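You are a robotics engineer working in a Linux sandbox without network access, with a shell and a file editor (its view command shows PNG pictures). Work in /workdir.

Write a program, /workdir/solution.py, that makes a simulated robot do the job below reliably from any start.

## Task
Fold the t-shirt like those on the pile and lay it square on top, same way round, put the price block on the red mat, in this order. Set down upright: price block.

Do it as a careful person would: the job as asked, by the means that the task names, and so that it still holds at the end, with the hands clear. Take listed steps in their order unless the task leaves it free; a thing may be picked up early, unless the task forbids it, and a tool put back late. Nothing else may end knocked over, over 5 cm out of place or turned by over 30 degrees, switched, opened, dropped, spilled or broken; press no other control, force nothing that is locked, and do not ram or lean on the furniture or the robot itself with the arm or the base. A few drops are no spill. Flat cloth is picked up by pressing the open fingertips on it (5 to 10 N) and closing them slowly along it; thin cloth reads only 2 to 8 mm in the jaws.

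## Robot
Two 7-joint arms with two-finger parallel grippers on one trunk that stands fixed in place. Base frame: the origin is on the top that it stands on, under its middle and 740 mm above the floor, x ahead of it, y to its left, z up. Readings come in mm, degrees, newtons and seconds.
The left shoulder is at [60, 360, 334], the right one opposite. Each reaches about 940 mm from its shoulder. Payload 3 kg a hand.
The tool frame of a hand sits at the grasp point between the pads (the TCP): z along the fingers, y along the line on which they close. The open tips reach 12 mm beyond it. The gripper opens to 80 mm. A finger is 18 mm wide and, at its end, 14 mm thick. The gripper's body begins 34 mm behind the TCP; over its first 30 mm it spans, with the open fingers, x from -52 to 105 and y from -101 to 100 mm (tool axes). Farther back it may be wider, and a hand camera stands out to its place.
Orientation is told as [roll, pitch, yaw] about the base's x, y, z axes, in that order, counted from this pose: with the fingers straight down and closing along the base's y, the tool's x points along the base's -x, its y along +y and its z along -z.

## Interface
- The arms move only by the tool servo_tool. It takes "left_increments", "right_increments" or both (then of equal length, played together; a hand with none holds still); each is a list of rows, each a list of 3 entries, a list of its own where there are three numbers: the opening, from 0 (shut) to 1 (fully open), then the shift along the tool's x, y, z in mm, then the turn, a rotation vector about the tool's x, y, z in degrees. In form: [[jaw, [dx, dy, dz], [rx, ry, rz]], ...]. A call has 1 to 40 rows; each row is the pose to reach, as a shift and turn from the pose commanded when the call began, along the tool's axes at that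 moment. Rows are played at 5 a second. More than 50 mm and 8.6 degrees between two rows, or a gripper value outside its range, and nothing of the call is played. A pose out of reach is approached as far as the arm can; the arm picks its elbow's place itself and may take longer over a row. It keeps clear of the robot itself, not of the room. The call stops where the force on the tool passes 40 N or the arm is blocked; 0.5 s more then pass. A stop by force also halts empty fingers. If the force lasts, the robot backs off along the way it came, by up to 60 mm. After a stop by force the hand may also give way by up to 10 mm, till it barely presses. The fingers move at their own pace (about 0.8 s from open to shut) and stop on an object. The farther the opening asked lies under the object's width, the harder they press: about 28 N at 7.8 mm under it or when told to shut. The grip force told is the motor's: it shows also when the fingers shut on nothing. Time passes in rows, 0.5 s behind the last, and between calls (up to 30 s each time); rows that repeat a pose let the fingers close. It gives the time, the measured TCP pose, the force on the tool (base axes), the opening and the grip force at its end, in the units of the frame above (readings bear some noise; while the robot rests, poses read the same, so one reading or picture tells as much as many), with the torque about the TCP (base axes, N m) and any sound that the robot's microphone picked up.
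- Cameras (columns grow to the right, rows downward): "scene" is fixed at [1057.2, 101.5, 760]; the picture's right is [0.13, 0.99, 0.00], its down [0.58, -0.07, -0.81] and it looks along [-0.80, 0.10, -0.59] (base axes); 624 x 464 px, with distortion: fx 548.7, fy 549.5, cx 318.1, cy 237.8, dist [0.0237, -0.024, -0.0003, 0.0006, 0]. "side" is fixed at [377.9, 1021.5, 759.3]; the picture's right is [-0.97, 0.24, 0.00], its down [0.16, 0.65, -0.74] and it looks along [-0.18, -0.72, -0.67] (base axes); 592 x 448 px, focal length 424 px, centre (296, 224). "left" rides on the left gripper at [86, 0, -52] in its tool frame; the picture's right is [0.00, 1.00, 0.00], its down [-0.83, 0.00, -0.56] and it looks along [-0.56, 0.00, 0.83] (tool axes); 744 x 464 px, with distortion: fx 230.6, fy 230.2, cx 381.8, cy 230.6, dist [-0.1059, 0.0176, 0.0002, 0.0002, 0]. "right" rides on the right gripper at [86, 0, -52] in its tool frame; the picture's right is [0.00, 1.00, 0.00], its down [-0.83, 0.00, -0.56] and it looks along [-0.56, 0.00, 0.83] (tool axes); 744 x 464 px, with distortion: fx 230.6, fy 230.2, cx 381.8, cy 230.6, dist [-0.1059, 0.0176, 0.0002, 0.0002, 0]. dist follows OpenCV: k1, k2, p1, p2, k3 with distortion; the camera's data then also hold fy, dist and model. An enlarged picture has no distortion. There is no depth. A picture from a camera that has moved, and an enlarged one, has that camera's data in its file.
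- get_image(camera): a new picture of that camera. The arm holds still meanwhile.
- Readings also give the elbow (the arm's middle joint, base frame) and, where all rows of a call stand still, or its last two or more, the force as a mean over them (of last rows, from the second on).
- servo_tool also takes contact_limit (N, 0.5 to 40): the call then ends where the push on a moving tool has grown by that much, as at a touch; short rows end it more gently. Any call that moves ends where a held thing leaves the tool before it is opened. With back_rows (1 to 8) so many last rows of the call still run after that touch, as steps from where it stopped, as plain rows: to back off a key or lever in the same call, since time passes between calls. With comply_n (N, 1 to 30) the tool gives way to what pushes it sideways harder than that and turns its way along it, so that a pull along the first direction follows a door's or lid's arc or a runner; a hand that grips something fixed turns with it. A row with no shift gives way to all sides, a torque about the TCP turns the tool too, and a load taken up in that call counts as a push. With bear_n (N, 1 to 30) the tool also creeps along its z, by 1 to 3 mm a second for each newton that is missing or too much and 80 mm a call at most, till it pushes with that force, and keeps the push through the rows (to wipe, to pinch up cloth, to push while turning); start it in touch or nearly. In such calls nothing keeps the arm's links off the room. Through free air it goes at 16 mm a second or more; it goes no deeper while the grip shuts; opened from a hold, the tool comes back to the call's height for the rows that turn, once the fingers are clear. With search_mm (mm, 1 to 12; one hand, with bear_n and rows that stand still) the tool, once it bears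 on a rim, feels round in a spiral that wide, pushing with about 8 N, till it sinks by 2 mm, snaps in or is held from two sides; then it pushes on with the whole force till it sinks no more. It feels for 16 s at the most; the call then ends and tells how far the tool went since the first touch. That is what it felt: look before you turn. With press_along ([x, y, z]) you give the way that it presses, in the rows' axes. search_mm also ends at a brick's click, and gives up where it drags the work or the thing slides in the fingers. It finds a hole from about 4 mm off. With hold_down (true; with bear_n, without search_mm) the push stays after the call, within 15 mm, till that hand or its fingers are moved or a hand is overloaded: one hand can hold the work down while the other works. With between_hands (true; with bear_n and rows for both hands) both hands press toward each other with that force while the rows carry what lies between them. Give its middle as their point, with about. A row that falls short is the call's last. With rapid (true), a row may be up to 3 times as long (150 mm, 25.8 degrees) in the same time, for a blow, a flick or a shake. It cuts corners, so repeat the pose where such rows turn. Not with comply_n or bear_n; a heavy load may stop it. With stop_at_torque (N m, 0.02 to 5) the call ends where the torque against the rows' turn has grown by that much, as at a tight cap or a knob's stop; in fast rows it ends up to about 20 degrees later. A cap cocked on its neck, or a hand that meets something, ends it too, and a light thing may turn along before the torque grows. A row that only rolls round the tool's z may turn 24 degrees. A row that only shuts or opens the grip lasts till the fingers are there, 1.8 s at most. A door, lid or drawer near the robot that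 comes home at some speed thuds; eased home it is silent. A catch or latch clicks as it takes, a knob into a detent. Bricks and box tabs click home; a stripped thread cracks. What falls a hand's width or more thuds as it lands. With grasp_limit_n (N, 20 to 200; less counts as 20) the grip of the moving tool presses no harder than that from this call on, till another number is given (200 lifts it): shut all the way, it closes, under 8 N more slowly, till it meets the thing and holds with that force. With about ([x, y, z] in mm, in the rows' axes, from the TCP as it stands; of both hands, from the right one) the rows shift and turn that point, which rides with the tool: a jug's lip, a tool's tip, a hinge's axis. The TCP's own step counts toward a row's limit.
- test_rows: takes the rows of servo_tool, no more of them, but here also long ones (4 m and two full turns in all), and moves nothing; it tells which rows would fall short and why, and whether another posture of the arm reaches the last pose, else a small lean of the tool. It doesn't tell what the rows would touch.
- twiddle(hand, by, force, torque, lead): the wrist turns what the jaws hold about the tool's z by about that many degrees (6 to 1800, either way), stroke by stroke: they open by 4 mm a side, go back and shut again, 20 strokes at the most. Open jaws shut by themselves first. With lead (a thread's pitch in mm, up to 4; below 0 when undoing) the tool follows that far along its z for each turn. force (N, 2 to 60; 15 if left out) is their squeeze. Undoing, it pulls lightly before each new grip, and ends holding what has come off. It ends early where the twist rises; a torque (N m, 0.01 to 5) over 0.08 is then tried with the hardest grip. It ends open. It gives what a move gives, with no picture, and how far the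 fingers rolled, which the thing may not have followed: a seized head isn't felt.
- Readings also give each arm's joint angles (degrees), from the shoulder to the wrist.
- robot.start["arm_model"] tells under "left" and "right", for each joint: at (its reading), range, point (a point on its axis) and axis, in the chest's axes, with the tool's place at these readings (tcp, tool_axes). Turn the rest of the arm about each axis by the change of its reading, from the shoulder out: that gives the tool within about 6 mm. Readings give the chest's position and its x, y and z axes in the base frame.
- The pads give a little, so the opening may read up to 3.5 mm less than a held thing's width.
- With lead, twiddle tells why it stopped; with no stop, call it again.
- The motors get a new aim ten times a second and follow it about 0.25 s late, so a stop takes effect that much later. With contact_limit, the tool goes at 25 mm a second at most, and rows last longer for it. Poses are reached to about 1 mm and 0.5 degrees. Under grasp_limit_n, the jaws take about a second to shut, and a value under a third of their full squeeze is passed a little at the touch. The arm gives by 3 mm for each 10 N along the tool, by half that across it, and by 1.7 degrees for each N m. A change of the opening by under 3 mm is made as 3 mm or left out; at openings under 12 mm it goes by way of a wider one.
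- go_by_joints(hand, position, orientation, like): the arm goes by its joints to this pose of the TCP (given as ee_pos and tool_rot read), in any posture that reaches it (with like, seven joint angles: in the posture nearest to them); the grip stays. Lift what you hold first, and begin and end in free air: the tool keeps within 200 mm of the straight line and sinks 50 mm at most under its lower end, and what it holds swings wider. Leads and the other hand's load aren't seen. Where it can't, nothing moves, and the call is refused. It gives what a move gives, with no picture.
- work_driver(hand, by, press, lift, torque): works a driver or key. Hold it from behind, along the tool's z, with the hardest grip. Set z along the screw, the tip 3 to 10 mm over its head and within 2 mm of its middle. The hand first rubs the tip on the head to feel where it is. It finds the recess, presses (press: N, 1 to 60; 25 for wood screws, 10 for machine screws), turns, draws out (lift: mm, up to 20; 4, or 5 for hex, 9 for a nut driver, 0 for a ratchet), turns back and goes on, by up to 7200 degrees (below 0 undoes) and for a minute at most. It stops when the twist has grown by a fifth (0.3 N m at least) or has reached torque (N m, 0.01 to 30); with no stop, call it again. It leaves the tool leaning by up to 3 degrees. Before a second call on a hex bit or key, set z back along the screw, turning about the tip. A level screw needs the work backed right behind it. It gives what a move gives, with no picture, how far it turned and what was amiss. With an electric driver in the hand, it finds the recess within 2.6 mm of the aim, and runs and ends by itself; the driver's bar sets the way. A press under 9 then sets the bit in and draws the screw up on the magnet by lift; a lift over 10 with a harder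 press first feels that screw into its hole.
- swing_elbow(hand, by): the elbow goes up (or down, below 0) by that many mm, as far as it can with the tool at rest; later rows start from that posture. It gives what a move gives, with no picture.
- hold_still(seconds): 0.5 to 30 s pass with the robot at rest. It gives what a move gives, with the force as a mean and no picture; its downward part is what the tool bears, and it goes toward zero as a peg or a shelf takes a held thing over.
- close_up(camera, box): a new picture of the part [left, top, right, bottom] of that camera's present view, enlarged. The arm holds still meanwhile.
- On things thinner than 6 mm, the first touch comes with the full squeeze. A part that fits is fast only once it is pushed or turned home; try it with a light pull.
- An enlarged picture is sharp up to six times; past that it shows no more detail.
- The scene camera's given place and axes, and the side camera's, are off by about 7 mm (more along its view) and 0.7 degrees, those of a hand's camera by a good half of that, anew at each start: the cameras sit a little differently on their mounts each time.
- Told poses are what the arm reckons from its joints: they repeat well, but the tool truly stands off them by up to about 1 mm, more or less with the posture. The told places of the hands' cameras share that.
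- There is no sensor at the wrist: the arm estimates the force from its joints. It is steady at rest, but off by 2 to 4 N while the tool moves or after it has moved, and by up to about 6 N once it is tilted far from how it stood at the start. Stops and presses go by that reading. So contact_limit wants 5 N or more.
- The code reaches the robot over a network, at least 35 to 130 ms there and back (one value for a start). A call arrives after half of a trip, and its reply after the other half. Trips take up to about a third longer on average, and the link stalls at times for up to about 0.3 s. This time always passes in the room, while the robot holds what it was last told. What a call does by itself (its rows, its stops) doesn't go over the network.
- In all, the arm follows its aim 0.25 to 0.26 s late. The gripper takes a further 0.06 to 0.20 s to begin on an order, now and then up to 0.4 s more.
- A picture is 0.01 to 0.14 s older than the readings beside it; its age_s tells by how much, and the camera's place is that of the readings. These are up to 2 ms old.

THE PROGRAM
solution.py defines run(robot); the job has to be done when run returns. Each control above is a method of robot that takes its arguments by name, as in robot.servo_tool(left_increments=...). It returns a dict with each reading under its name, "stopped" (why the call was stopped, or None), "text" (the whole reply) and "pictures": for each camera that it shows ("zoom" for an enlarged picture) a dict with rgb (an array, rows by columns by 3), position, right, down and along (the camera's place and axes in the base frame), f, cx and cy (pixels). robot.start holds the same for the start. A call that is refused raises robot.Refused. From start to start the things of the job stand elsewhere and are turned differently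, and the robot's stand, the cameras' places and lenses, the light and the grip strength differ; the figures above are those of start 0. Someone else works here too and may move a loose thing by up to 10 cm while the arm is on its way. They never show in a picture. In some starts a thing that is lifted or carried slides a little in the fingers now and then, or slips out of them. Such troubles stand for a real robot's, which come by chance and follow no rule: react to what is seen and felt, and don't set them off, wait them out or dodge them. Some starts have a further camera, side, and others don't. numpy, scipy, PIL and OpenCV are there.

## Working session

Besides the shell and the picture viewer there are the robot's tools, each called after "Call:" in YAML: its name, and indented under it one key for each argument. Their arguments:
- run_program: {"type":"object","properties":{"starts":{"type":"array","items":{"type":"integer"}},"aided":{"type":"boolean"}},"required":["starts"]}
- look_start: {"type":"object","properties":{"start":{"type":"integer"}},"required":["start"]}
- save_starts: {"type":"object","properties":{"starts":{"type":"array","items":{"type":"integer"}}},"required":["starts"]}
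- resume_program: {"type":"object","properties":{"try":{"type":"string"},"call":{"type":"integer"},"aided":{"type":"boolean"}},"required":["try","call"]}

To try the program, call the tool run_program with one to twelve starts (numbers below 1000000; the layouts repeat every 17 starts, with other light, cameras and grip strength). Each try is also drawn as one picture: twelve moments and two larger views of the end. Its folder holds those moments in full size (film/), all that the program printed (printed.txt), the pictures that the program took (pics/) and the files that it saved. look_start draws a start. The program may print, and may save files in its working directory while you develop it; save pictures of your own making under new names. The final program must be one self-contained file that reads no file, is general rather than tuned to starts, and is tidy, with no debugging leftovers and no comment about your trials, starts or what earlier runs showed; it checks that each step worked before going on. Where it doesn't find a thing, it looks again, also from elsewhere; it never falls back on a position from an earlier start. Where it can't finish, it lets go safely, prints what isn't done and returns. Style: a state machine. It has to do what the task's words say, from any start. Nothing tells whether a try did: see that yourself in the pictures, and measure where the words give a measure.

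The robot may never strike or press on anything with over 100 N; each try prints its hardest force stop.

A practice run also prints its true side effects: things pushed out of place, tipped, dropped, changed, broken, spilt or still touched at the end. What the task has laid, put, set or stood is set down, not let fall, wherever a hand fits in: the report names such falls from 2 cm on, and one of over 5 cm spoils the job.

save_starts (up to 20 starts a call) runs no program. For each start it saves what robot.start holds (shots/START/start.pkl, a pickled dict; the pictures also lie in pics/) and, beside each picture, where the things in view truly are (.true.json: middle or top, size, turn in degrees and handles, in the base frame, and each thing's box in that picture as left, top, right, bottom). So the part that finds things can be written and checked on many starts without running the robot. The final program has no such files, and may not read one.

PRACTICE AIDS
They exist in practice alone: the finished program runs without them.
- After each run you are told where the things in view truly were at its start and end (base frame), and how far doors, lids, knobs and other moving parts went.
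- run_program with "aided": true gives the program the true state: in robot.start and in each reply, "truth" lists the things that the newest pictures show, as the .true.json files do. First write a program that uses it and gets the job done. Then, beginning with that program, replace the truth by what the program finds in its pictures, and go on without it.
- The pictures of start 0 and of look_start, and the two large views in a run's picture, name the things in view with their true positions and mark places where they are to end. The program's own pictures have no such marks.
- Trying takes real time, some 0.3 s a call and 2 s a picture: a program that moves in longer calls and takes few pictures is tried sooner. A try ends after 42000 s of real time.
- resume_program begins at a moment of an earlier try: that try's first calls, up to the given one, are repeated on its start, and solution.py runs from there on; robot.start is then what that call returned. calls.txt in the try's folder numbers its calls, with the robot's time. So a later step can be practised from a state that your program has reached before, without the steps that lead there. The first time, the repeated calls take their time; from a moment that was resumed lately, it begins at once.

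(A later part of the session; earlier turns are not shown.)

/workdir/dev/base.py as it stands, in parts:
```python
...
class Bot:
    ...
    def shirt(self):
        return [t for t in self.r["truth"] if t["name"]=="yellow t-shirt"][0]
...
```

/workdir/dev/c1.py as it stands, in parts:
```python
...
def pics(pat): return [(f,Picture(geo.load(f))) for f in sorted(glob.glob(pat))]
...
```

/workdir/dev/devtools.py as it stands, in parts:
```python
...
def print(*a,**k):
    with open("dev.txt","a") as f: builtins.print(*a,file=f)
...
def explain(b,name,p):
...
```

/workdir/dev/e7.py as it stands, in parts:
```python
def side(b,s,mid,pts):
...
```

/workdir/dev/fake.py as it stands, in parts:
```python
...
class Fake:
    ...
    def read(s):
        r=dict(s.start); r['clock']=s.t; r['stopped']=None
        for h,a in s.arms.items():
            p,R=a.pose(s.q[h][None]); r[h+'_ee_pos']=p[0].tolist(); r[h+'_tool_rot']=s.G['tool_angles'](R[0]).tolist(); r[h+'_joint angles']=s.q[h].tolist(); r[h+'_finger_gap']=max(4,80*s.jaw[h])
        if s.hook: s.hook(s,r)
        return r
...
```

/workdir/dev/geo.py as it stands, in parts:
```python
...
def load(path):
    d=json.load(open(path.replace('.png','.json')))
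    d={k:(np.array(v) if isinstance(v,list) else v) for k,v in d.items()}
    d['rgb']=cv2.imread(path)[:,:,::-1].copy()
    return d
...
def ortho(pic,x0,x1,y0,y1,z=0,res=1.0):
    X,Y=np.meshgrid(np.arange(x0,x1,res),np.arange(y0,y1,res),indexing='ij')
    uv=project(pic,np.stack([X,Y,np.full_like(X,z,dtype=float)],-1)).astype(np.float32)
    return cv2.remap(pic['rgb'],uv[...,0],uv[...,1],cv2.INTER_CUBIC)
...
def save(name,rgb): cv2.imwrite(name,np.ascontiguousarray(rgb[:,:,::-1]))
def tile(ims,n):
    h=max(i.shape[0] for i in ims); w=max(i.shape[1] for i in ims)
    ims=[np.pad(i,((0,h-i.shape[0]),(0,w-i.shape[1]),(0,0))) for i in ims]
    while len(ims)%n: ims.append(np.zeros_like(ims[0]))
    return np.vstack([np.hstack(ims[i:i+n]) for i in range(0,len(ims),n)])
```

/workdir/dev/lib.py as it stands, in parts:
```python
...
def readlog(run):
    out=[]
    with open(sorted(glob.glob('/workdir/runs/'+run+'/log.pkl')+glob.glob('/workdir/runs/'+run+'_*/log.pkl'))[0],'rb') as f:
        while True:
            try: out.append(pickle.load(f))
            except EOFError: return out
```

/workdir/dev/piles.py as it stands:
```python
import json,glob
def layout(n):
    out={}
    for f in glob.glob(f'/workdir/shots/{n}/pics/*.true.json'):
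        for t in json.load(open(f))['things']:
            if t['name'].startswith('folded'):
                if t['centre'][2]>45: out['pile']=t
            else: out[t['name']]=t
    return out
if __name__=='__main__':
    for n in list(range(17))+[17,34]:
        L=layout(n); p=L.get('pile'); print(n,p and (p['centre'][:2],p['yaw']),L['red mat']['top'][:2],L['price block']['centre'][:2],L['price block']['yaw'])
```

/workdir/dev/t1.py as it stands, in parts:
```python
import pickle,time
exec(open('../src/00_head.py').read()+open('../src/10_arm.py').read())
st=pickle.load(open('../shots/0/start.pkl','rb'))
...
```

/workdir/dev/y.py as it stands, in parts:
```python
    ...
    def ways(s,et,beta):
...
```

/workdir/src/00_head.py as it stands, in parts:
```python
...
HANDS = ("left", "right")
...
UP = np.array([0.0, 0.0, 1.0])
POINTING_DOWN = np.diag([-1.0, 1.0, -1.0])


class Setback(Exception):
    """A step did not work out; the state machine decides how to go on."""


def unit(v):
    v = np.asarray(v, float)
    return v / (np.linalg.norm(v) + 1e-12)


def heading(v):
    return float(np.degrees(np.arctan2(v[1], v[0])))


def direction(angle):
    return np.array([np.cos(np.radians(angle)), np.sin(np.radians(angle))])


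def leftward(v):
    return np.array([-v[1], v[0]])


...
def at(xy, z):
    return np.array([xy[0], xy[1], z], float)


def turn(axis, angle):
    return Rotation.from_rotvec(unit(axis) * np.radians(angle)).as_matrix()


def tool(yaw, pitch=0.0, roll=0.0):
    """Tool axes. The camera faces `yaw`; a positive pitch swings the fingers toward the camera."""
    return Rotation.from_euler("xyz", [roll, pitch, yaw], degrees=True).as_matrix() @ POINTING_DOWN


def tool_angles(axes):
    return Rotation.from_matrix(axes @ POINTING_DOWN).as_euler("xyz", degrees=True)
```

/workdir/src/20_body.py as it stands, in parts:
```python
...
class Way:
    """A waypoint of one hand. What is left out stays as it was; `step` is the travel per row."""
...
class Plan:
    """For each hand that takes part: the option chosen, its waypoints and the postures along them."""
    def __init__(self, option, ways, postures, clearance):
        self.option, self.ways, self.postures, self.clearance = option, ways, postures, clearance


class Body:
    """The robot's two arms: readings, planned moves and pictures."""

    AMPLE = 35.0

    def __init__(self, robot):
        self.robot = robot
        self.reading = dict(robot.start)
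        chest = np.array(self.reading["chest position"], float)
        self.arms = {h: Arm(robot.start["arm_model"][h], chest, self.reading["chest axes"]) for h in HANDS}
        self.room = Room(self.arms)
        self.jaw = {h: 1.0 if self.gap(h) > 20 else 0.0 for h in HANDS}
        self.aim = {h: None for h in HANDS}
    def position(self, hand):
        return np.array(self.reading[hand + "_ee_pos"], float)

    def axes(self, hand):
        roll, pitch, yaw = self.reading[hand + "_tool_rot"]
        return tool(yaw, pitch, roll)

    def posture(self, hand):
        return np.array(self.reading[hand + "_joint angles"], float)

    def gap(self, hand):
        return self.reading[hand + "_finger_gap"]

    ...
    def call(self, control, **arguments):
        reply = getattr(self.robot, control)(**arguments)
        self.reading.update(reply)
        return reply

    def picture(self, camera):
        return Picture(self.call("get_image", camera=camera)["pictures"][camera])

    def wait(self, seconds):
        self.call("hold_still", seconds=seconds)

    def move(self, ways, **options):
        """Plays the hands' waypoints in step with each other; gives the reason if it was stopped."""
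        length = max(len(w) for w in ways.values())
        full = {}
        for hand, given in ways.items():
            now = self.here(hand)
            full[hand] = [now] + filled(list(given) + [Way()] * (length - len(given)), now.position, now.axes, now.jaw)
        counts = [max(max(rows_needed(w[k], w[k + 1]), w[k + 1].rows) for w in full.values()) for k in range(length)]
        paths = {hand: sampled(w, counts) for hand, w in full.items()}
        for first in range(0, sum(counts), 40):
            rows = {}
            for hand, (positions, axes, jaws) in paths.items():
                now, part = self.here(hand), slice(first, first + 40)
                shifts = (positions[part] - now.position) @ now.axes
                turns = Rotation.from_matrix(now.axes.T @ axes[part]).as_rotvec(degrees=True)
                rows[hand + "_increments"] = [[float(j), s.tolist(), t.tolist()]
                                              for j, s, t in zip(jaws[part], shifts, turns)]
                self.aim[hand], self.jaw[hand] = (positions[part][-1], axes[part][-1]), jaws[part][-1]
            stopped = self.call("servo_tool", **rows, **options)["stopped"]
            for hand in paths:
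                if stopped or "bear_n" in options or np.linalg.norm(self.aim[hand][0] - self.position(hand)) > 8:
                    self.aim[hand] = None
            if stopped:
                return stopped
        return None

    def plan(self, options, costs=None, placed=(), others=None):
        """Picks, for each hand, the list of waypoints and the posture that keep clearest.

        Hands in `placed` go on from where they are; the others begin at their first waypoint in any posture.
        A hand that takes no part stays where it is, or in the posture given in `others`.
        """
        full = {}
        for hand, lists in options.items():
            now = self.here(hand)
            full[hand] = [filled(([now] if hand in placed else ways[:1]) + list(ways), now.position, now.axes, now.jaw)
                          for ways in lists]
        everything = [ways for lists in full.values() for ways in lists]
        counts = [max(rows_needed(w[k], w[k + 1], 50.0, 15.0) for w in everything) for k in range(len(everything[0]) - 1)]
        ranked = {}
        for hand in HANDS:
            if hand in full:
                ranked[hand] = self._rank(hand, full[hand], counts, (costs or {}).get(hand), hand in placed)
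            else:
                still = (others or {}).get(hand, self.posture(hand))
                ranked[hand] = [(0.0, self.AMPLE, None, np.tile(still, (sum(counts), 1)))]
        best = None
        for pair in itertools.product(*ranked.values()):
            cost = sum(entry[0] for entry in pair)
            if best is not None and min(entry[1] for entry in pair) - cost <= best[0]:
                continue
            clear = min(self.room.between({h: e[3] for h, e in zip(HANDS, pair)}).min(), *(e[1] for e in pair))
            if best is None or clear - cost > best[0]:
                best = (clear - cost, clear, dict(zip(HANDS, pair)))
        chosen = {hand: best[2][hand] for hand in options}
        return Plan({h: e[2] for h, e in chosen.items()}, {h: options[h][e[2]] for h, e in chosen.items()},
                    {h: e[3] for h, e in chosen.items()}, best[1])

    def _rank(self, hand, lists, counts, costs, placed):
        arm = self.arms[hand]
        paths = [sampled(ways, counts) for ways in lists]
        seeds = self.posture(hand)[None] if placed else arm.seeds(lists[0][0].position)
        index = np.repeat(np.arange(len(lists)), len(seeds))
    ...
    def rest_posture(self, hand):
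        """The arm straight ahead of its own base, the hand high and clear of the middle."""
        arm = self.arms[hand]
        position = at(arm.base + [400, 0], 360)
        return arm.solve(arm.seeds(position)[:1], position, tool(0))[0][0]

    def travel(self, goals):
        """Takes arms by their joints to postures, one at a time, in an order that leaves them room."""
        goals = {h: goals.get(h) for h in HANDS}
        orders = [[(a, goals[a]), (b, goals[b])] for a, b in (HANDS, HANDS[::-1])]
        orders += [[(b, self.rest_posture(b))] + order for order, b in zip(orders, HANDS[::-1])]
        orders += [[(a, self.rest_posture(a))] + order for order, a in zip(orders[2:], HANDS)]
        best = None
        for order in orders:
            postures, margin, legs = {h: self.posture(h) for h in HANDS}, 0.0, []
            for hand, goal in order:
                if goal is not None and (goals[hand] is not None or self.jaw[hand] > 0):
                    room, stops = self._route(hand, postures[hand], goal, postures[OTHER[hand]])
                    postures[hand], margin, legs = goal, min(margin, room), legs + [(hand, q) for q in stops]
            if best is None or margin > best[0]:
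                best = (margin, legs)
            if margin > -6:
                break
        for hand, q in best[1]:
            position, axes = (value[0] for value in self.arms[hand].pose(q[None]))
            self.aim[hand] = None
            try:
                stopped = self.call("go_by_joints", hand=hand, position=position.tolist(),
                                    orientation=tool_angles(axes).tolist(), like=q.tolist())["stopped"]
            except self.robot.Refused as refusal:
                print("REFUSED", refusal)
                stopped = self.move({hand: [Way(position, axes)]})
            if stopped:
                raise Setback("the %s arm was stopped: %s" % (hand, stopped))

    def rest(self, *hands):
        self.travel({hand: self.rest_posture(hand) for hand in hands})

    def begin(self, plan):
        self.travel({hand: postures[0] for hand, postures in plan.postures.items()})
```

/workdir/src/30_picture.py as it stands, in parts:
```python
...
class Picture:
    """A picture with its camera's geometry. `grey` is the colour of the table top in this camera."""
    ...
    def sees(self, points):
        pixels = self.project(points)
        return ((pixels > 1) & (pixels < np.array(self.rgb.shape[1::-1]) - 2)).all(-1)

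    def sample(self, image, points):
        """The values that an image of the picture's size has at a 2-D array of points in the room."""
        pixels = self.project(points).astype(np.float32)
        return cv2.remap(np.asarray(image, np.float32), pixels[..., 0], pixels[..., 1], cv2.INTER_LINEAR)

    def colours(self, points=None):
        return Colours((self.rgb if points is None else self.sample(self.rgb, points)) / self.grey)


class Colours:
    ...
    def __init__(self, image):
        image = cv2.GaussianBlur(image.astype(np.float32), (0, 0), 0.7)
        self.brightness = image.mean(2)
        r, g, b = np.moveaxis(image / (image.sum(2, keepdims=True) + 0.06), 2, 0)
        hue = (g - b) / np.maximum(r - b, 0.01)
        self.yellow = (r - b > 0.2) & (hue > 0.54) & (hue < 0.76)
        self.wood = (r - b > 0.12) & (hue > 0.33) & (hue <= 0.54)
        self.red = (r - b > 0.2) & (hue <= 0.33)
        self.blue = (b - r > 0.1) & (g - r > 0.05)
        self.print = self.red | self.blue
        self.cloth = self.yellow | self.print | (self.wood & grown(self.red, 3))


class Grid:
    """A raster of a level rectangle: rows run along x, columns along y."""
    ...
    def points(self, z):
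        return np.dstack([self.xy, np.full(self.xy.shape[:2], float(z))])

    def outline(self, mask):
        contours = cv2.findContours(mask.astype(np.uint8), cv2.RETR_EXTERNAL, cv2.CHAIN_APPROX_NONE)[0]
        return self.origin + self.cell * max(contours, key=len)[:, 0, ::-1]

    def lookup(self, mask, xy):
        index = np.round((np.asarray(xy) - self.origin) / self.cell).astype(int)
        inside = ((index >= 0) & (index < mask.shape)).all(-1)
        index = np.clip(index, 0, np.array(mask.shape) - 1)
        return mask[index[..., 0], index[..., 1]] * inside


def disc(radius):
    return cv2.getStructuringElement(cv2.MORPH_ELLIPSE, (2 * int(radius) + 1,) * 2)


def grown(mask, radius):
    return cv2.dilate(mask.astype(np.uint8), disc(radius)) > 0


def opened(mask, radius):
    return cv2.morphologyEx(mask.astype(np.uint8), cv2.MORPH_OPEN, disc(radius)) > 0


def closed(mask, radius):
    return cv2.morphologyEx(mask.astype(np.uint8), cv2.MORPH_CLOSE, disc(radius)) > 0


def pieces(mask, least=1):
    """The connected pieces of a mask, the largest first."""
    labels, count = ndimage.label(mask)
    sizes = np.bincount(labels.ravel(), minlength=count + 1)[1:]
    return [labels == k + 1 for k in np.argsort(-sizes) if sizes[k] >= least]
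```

View /tmp/s.png

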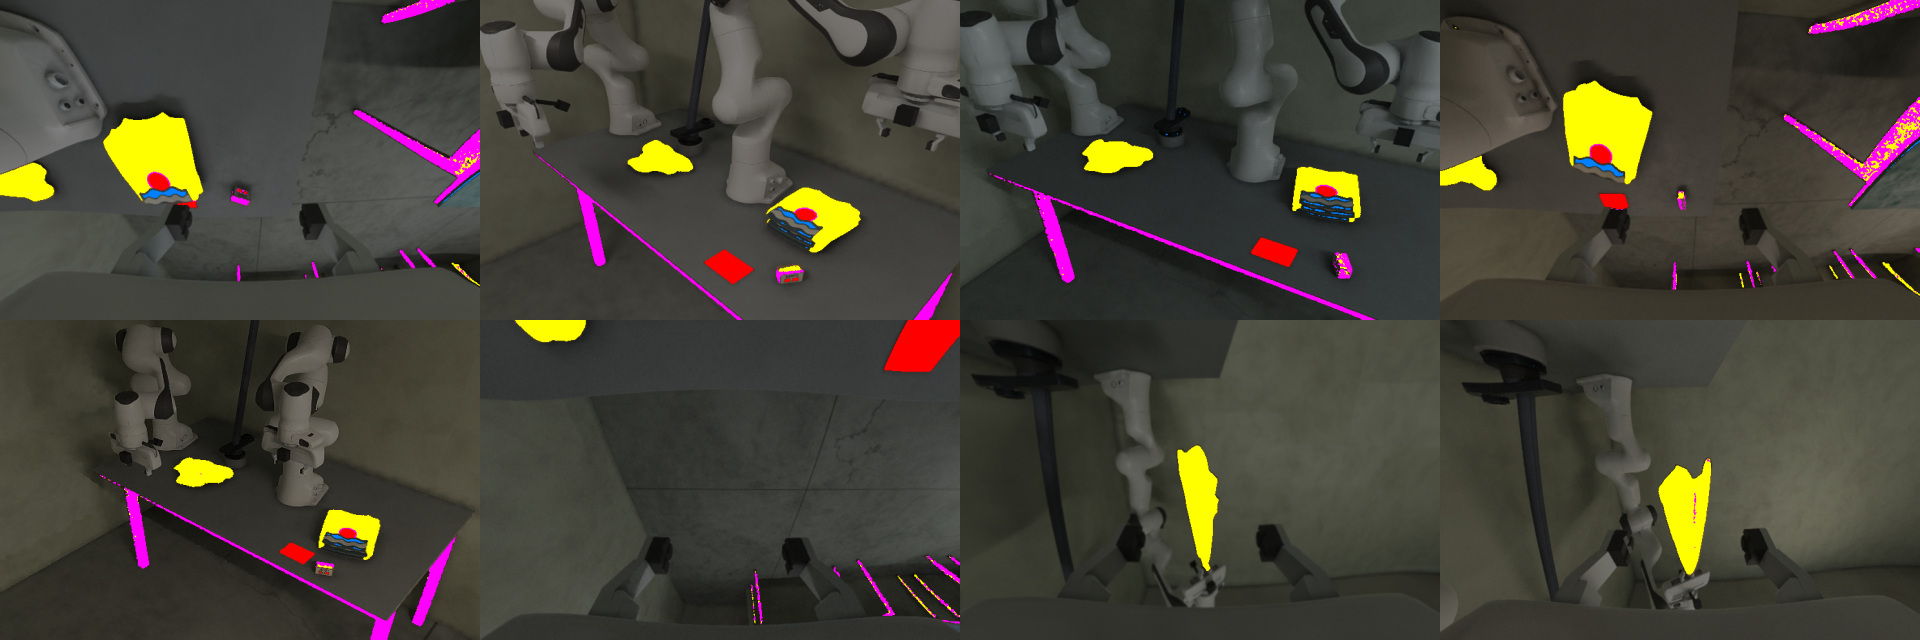

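```bash
cd /workdir; sed -i 's/self.blue = (b - r > 0.1) & (g - r > 0.05)/self.blue = (b - r > 0.055) \& (g - r > 0.03) \& (self.brightness > 0.3)/' src/30_picture.py; cd dev; cat > c3.py <<'E'
from c1 import *
def tops(run):
    return [(f,p) for f,p in pics(f'../runs/{run}/pics/*_left.png') if p.frame[2,2]<-0.98]
if __name__=='__main__':
  for d in sorted(glob.glob('../runs/01[15]_*')+glob.glob('../runs/007_*')):
    run=d.split('/')[-1]; f,p=tops(run)[0]
    g=Grid((0,500),(-350,300)); m=pieces(closed(p.colours(g.points(10)).cloth,2))[0]; m=ndimage.binary_fill_holes(m)
    o=g.outline(m); c=g.xy[m].mean(0)
    t=[x for x in readlog(run)[0][2].get('truth',[]) if x['name']=='yellow t-shirt']
    res=[]
    for R in (30,50,70):
        k=disc(R/2).astype(np.float32); fill=cv2.filter2D(m.astype(np.float32),-1,k/k.sum(),borderType=cv2.BORDER_CONSTANT); v=g.lookup(fill,o)
        r=np.linalg.norm(o-c,axis=1)
        idx=[i for i in range(len(o)) if v[i]==v[np.linalg.norm(o-o[i],axis=1)<45].min()]
        idx=sorted(idx,key=lambda i:v[i]); keep=[]
        for i in idx:
            if all(np.linalg.norm(o[i]-o[j])>45 for j in keep): keep.append(i)
        res.append(' '.join('%.2f/%d/%d'%(v[i],r[i],heading(o[i]-c)) for i in keep[:2]))
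    print(run[:3],run[9:],' | '.join(res))
E
python3 c3.py | head -22
```

```text
007 0 0.20/236/-121 0.29/205/0 | 0.18/239/-121 0.28/205/0 | 0.17/239/-121 0.27/210/31
007 10 0.32/233/24 0.33/226/1 | 0.29/233/24 0.30/159/132 | 0.29/235/-122 0.29/233/24
007 11 0.22/248/-109 0.33/208/-1 | 0.16/248/-109 0.30/208/-1 | 0.14/248/-109 0.28/208/-1
007 13 0.30/232/-98 0.30/179/62 | 0.23/232/-98 0.26/179/62 | 0.19/232/-98 0.27/179/62
007 15 0.26/242/126 0.28/202/60 | 0.19/242/126 0.27/261/-118 | 0.16/242/127 0.24/261/-118
007 5 0.25/238/-105 0.33/153/1 | 0.20/238/-105 0.31/130/165 | 0.18/238/-105 0.29/138/114
007 7 0.22/262/-119 0.32/160/158 | 0.20/262/-119 0.30/160/158 | 0.19/262/-119 0.29/237/31
007 8 0.23/269/-124 0.24/251/132 | 0.17/251/132 0.18/269/-124 | 0.15/251/132 0.17/269/-124
011 0 0.28/133/-69 0.36/137/139 | 0.26/133/-69 0.30/137/139 | 0.27/133/-69 0.27/137/139
011 1 0.27/134/-75 0.35/134/137 | 0.25/134/-75 0.29/134/134 | 0.25/134/-75 0.27/134/137
011 10 0.29/131/-80 0.36/136/127 | 0.27/131/-80 0.30/136/127 | 0.27/131/-80 0.28/136/130
011 11 0.27/133/-60 0.36/135/148 | 0.25/133/-60 0.30/135/148 | 0.25/133/-60 0.27/135/150
011 2 0.28/131/-97 0.36/109/75 | 0.26/131/-97 0.30/134/107 | 0.26/131/-97 0.28/134/112
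011 5 0.27/133/-58 0.35/137/151 | 0.25/133/-58 0.29/137/151 | 0.26/133/-58 0.27/137/151
015 0 0.28/133/-69 0.36/138/137 | 0.26/133/-69 0.30/138/137 | 0.26/133/-69 0.27/138/138
015 1 0.27/133/-74 0.35/134/133 | 0.25/133/-74 0.29/134/133 | 0.25/133/-74 0.27/134/137
015 10 0.28/132/-80 0.36/136/127 | 0.27/132/-80 0.30/136/127 | 0.27/132/-80 0.28/135/130
015 13 0.28/131/-83 0.37/135/124 | 0.26/131/-83 0.31/135/124 | 0.27/131/-83 0.29/135/124
015 3 0.28/133/-78 0.36/136/129 | 0.26/133/-78 0.30/136/129 | 0.27/133/-78 0.28/135/132
015 5 0.26/133/-58 0.36/136/150 | 0.25/133/-58 0.30/136/150 | 0.25/133/-58 0.27/136/152
015 6 0.26/134/-91 0.35/136/117 | 0.24/134/-91 0.29/136/117 | 0.25/134/-91 0.27/136/117
015 8 0.28/131/-68 0.34/136/142 | 0.26/131/-68 0.29/136/142 | 0.26/131/-68 0.27/136/142
```

```bash
cd /workdir; python3 - <<'E'
s=open('src/00_head.py').read()
s=s.replace('''def tool_angles(axes):''','''def jaws_along_x(side, tilt=0.0, swing=0.0, yaw=0.0):
    """Tool axes that close along x, with the camera mounted on `side` (+1 is left).

    `tilt` turns the fingers toward the robot, `swing` turns them to the left between the pads.
    """
    return turn(UP, yaw) @ turn([0, 1, 0], tilt) @ turn([1, 0, 0], swing) @ tool(-90 * side)


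def tool_angles(axes):''')
s=s.replace('''"""Tool axes. The camera faces `yaw`; a positive pitch swings the fingers toward the camera."""''','''"""Tool axes. The camera faces `yaw`; a positive pitch swings the fingers back, toward its mount."""''')
s=s.replace('''POINTING_DOWN = np.diag([-1.0, 1.0, -1.0])
''','''POINTING_DOWN = np.diag([-1.0, 1.0, -1.0])
FINGERTIP = 12.0

SHIRT_WIDTH, SHIRT_LENGTH = 315.0, 425.0
FOLDED_WIDTH, FOLDED_LENGTH = 189.0, 229.0
PILE_HEIGHT = 62.0
BLOCK_SIZE = (56.0, 28.0, 36.0)
MAT_SIZE = (100.0, 70.0, 3.0)
''')
open('src/00_head.py','w').write(s)
s=open('src/20_body.py').read()
s=s.replace('''    def picture(self, camera):
        return Picture(self.call("get_image", camera=camera)["pictures"][camera])

''','''    def holds(self, hand):
        return self.jaw[hand] == 0 and 0.6 < self.gap(hand) < 45

''')
s=s.replace('''    def move(self, ways, **options):
        """Plays the hands' waypoints in step with each other; gives the reason if it was stopped."""''','''    def move(self, ways, may_stop=False, **options):
        """Plays the hands' waypoints in step with each other. Tells whether they were played to the end."""''')
s=s.replace('''            for hand in paths:
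                if stopped or "bear_n" in options or np.linalg.norm(self.aim[hand][0] - self.position(hand)) > 8:
                    self.aim[hand] = None
            if stopped:
                return stopped
        return None
''','''            if "bear_n" not in options and max(np.linalg.norm(self.aim[h][0] - self.position(h)) for h in paths) > 15:
                stopped = stopped or "a hand fell short of its pose"
            if stopped or "bear_n" in options:
                self.aim.update(dict.fromkeys(paths))
            if stopped and not may_stop:
                raise Setback(stopped)
            if stopped:
                return False
        return True
''')
s=s.replace('''        chosen = {hand: best[2][hand] for hand in options}
        return Plan(''','''        chosen = {hand: best[2][hand] for hand in options}
        plan = Plan(''')
s=s.replace('''for h, e in chosen.items()}, best[1])
''','''for h, e in chosen.items()}, best[1])
        explain(self, "", plan)
        if plan.clearance < self.TIGHTEST:
            raise Setback("the arms have no room for the move")
        return plan
''')
s=s.replace("    AMPLE = 35.0\n","    AMPLE, TIGHTEST = 35.0, -14.0\n")
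s=s.replace('''                stopped = self.move({hand: [Way(position, axes)]})
''','''                stopped = not self.move({hand: [Way(position, axes)]}, may_stop=True)
''')
s=s.replace('''        self.option, self.ways, self.postures, self.clearance = option, ways, postures, clearance
''','''        self.option, self.ways, self.postures, self.clearance = option, ways, postures, clearance

    def part(self, first, last=None):
        return {hand: ways[first:last] for hand, ways in self.ways.items()}
''')
s=s.replace('''    def begin(self, plan):
        self.travel({hand: postures[0] for hand, postures in plan.postures.items()})
''','''    def begin(self, plan):
        """Takes the plan's hands to its start; an empty hand that has no part in it goes to rest."""
        goals = {hand: self.rest_posture(hand) for hand in HANDS if not self.holds(hand)}
        self.travel({**goals, **{hand: postures[0] for hand, postures in plan.postures.items()}})


''')
s=s.replace('''    def plan(self, options, costs=None, placed=(), others=None):''','''    def plan(self, options, costs=None, placed=()):''')
s=s.replace('''        A hand that takes no part stays where it is, or in the posture given in `others`.
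''','''        A hand that takes no part is reckoned to be at rest, unless it holds something or the others are placed.
''')
s=s.replace('''still = (others or {}).get(hand, self.posture(hand))''','''still = self.posture(hand) if placed or self.holds(hand) else self.rest_posture(hand)''')
s=s.replace("(goals[hand] is not None or self.jaw[hand] > 0)","(goals[hand] is not None or not self.holds(hand))")
open('src/20_body.py','w').write(s)
E
cat > src/40_find.py <<'E'
# ---------------------------------------------------------------------------- finding things in pictures

class Box:
    """A rectangle seen from above: `along` is the direction of its length."""

    def __init__(self, points, angle):
        self.angle, self.along = angle, direction(angle)
        self.across = leftward(self.along)
        local = points @ np.array([self.along, self.across]).T
        low, high = local.min(0), local.max(0)
        self.length, self.width = high - low
        self.centre = (low + high) / 2 @ np.array([self.along, self.across])

    @classmethod
    def narrowest(cls, points, near=0.0, span=90.0):
        hull = cv2.convexHull(points.astype(np.float32))[:, 0].astype(float)
        return min((cls(hull, near + step) for step in np.arange(-span, span, 0.5)), key=lambda box: box.width)

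    def point(self, along, across=0.0):
        return self.centre + along * self.along + across * self.across


class Patch:
    """One connected piece of a colour on a level raster."""

    def __init__(self, grid, mask):
        self.grid, self.mask = grid, ndimage.binary_fill_holes(mask)
        self.outline = grid.outline(self.mask)
        self.centre = grid.xy[self.mask].mean(0)
        self.area = self.mask.sum() * grid.cell ** 2

    def covers(self, xy):
        return self.grid.lookup(self.mask, xy)

    def fullness(self, radius):
        """For each point of the outline, the share of a disc round it that the patch covers."""
        kernel = disc(radius / self.grid.cell).astype(np.float32)
        share = cv2.filter2D(self.mask.astype(np.float32), -1, kernel / kernel.sum(), borderType=cv2.BORDER_CONSTANT)
        return self.grid.lookup(share, self.outline)


class Overhead:
    """A picture from above, laid on the level plane at height z."""

    def __init__(self, picture, z, front_edge, cell=2.0):
        reach = min(0.9 * (picture.position[2] - z), 460)
        x, y = picture.position[:2]
        self.grid = Grid((max(x - reach, -120), min(x + reach, front_edge + 70)), (y - reach, y + reach), cell)
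        self.colours = picture.colours(self.grid.points(z))

    def patches(self, mask, least, most=np.inf):
        found = [Patch(self.grid, piece) for piece in pieces(mask, least / self.grid.cell ** 2)]
        return [patch for patch in found if patch.area <= most]

    def red_patches(self):
        """The red patches as two lists: suns printed on a shirt, and those that lie by themselves."""
        suns, others = [], []
        for patch in self.patches(opened(self.colours.red, 3 / self.grid.cell), 600):
            ring = grown(patch.mask, 12 / self.grid.cell) & ~grown(patch.mask, 5 / self.grid.cell)
            (suns if self.colours.yellow[ring].mean() > 0.45 else others).append(patch)
        return suns, others

    def garments(self):
        mask = self.colours.cloth
        for patch in self.red_patches()[1]:
            mask = mask & ~grown(patch.mask, 5 / self.grid.cell)
        return self.patches(closed(opened(mask, 1), 5 / self.grid.cell), 12000)

    def packet(self, garment):
        """A folded shirt's rectangle, with `along` from the collar to the fold; None if no print shows."""
        suns = [sun for sun in self.red_patches()[0] if garment.covers(sun.centre)]
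        waves = self.colours.blue & grown(garment.mask, 6 / self.grid.cell)
        if not suns or waves.sum() * self.grid.cell ** 2 < 600:
            return None
        box = Box.narrowest(garment.outline, heading(self.grid.xy[waves].mean(0) - suns[0].centre), 25)
        box.sun = suns[0].centre
        return box


def find_pile(picture, front_edge):
    view = Overhead(picture, PILE_HEIGHT - 10, front_edge)
    for box in map(view.packet, view.garments()):
        if box and abs(box.width - FOLDED_WIDTH) < 70 and abs(box.length - FOLDED_LENGTH) < 70:
            return box
    return None


def find_shirt(picture, front_edge, pile, z=4.0):
    view = Overhead(picture, z, front_edge)
    for garment in view.garments():
        if not garment.covers(pile.centre) and np.linalg.norm(garment.centre - pile.centre) > 150:
            garment.view = view
            return garment
    return None


def find_mat(picture, front_edge):
    area = MAT_SIZE[0] * MAT_SIZE[1]
    for patch in Overhead(picture, MAT_SIZE[2], front_edge).red_patches()[1]:
        if 0.45 * area < patch.area < 1.4 * area:
            return Box.narrowest(patch.outline)
    return None


def find_block(picture, front_edge):
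    view = Overhead(picture, BLOCK_SIZE[2], front_edge, cell=1.0)
    mask = (view.colours.wood | view.colours.yellow) & (view.grid.xy[..., 0] < front_edge + 10)
    for patch in view.garments():
        mask &= ~grown(patch.mask, 4)
    boxes = [Box.narrowest(patch.outline) for patch in view.patches(closed(opened(mask, 3), 3), 600, 4500)]
    boxes = [box for box in boxes if 40 < box.length < 90 and 14 < box.width < 60]
    return min(boxes, key=lambda box: np.hypot(box.length - BLOCK_SIZE[0], box.width - BLOCK_SIZE[1]), default=None)


def find_front_edge(picture):
    """The x of the table's wooden rim, in a picture taken from beyond it."""
    grid = Grid((300, 700), (-600, 700), 2.0)
    points = np.dstack([grid.xy, np.full(grid.xy.shape[:2], -12.0)])
    count = picture.colours(points).wood.sum(1)
    if count.max() * grid.cell < 200:
        return None
    rim = count > 0.6 * count.max()
    return float(np.median(grid.xy[rim, 0, 0]))


def carved(pictures, grid, heights):
    """The cells of a stack of rasters that show as cloth in every picture which has them in view."""
    masks = [ndimage.binary_fill_holes(closed(picture.colours().cloth, 2)) for picture in pictures]
    solid = []
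    for z in heights:
        points = grid.points(z)
        seen = np.array([picture.sees(points) for picture in pictures])
        cloth = np.array([picture.sample(mask, points) > 0.4 for picture, mask in zip(pictures, masks)])
        solid.append((cloth | ~seen).all(0) & (seen.sum(0) >= 2))
    return np.array(solid)


def summits(values, places, apart):
    """Indices of the local minima of `values`, the lowest first."""
    order, found = np.argsort(values), []
    for i in order:
        if not np.isfinite(values[i]):
            break
        near = np.linalg.norm(places - places[i], axis=1) < apart
        if values[i] <= values[near].min() and not near[found].any():
            found.append(i)
    return found


def find_lobes(pictures, shirt):
    """The heap's protruding ends as (tip, outward direction, thickness), the flattest first."""
    grid = Grid(shirt.centre[0] + np.array([-300, 300]), shirt.centre[1] + np.array([-300, 300]), 3.0)
    heights = np.arange(3.0, 100.0, 3.0)
    top = (carved(pictures, grid, heights) * heights[:, None, None]).max(0)
    body = Patch(grid, pieces(opened(top > 0, 1) & grown(shirt.covers(grid.xy), 3))[0])
    fullness, lobes = body.fullness(60), []
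    for i in summits(fullness, body.outline, 50)[:3]:
        distance = np.linalg.norm(grid.xy - body.outline[i], axis=2)
        outward = unit(body.outline[i] - grid.xy[body.mask & (distance < 70)].mean(0))
        thickness = top[body.mask & (distance < 30)].mean()
        lobes.append((body.outline[i], outward, thickness, fullness[i]))
    return sorted(lobes, key=lambda lobe: lobe[2] + 200 * lobe[3])


def find_hanging_tips(pictures, holder):
    """The lowest points of a shirt that hangs from `holder`, the lowest first."""
    grid = Grid(holder[0] + np.array([-150, 150]), holder[1] + np.array([-150, 150]), 3.0)
    heights = np.arange(max(holder[2] - 580, 80), holder[2] - 220, 3.0)
    solid = ndimage.binary_opening(carved(pictures, grid, heights), np.ones((2, 2, 2)))
    bottom = np.where(solid.any(0), heights[solid.argmax(0)], np.inf)
    places, levels = grid.xy[np.isfinite(bottom)], bottom[np.isfinite(bottom)]
    tips = []
    for i in summits(levels, places, 28):
        end = (np.linalg.norm(places - places[i], axis=1) < 28) & (levels < levels[i] + 10)
        tips.append(at(places[end].mean(0), levels[i]))
    return [tip for tip in tips if tip[2] < tips[0][2] + 70]


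def find_hem(shirt, facing=180.0):
    """The two ends of the longest straight stretch of the outline that faces a heading, the left one first."""
    outline, best = shirt.outline, (0, None)
    for angle in facing + np.arange(-40.0, 40.5, 1.0):
        outward = direction(angle)
        depth, along = outline @ outward, outline @ leftward(outward)
        span = np.unique(np.round(along[depth > depth.max() - 14] / 6))
        if len(span) > best[0]:
            best = (len(span), outward)
    outward = best[1]
    sideways = leftward(outward) * np.sign(leftward(outward)[1])
    band = outline[outline @ outward > (outline @ outward).max() - 50]
    return [band[np.argmax(band @ (outward + side * sideways))] for side in (1, -1)], 6 * best[0]


class Layout:
    """A shirt that lies lengthwise with its hem toward the robot, measured from the middle of the hem."""

    def __init__(self, shirt):
        self.shirt = shirt
        points = shirt.grid.xy[shirt.mask]
        self.hem, self.along = np.array([points[:, 0].min(), shirt.centre[1]]), np.array([1.0, 0.0])
        self.across = leftward(self.along)
        stations = np.arange(45.0, 215.0, 6.0)
        for _ in range(3):
            middle = [(self.reach(1, a) - self.reach(-1, a)) / 2 for a in stations]
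            slope, offset = np.polyfit(stations, middle, 1)
            self.hem = self.hem + offset * self.across
            self.along = unit(self.along + slope * self.across)
            self.across = leftward(self.along)
            inner = np.abs((points - self.hem) @ self.across) < 60
            self.hem = self.hem + np.percentile((points[inner] - self.hem) @ self.along, 0.5) * self.along
        self.widths = np.array([self.reach(1, a) + self.reach(-1, a) for a in stations])
        self.length = ((points - self.hem) @ self.along).max()

    def point(self, along, across=0.0):
        return self.hem + along * self.along + across * self.across

    def reach(self, side, along):
        """How far the cloth reaches from the middle line to one side."""
        steps = np.arange(0.0, 280.0, 1.0)
        covered = self.shirt.covers(self.point(along) + side * steps[:, None] * self.across)
        return steps[covered].max(initial=0.0)


E
cd dev; cat > c4.py <<'E'
from c3 import *
from piles import layout
class P: centre=np.array([150,600.])
ims=[]
def draw(f,sh,pts,txt):
    im=geo.ortho(geo.load(f),0,540,-290,290,4,2.0).copy()
    for p in sh.outline: im[int(np.clip(p[0]/2,0,269)),int(np.clip((p[1]+290)/2,0,289))]=(0,255,0)
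    for p in pts: cv2.circle(im,(int((p[1]+290)/2),int(p[0]/2)),4,(255,0,0),-1)
    cv2.putText(im,txt,(3,262),0,0.45,(255,0,255),1); ims.append(im)
for run,face in [('015_start%d'%n,180) for n in (5,6,10)]+[('011_start%d'%n,0) for n in (0,1,2,5,10,11)]:
    f,p=tops(run)[1]; sh=find_shirt(p,480,P); c,L=find_hem(sh,face); draw(f,sh,c,'%s %d %d'%(run[9:],L,np.linalg.norm(c[0]-c[1])))
for run,k in (('015_start5',2),('015_start6',2),('015_start5',3)):
    f,p=tops(run)[k]; sh=find_shirt(p,480,P); L=Layout(sh); draw(f,sh,[L.hem,L.point(300),L.point(300,L.reach(1,300))],'%d..%d len %d'%(L.widths.min(),L.widths.max(),L.length))
geo.save('/tmp/s.png',geo.tile(ims,6))
for n in range(17):
    s=pickle.load(open(f'../shots/{n}/start.pkl','rb')); print(n,find_front_edge(Picture(s['pictures']['scene'])),layout(n)['red mat']['top'][0]+83,end=' | ')
E
python3 c4.py
```

```text
0 435.0 430.0 | 1 416.0 430.0 | 2 445.0 430.0 | 3 430.0 430.0 | 4 None 430.0 | 5 None 480.0 | 6 438.0 430.0 | 7 480.0 480.0 | 8 503.0 480.0 | 9 483.0 480.0 | 10 483.0 480.0 | 11 None 430.0 | 12 None 480.0 | 13 495.0 480.0 | 14 445.0 430.0 | 15 None 430.0 | 16 None 480.0 | 
```

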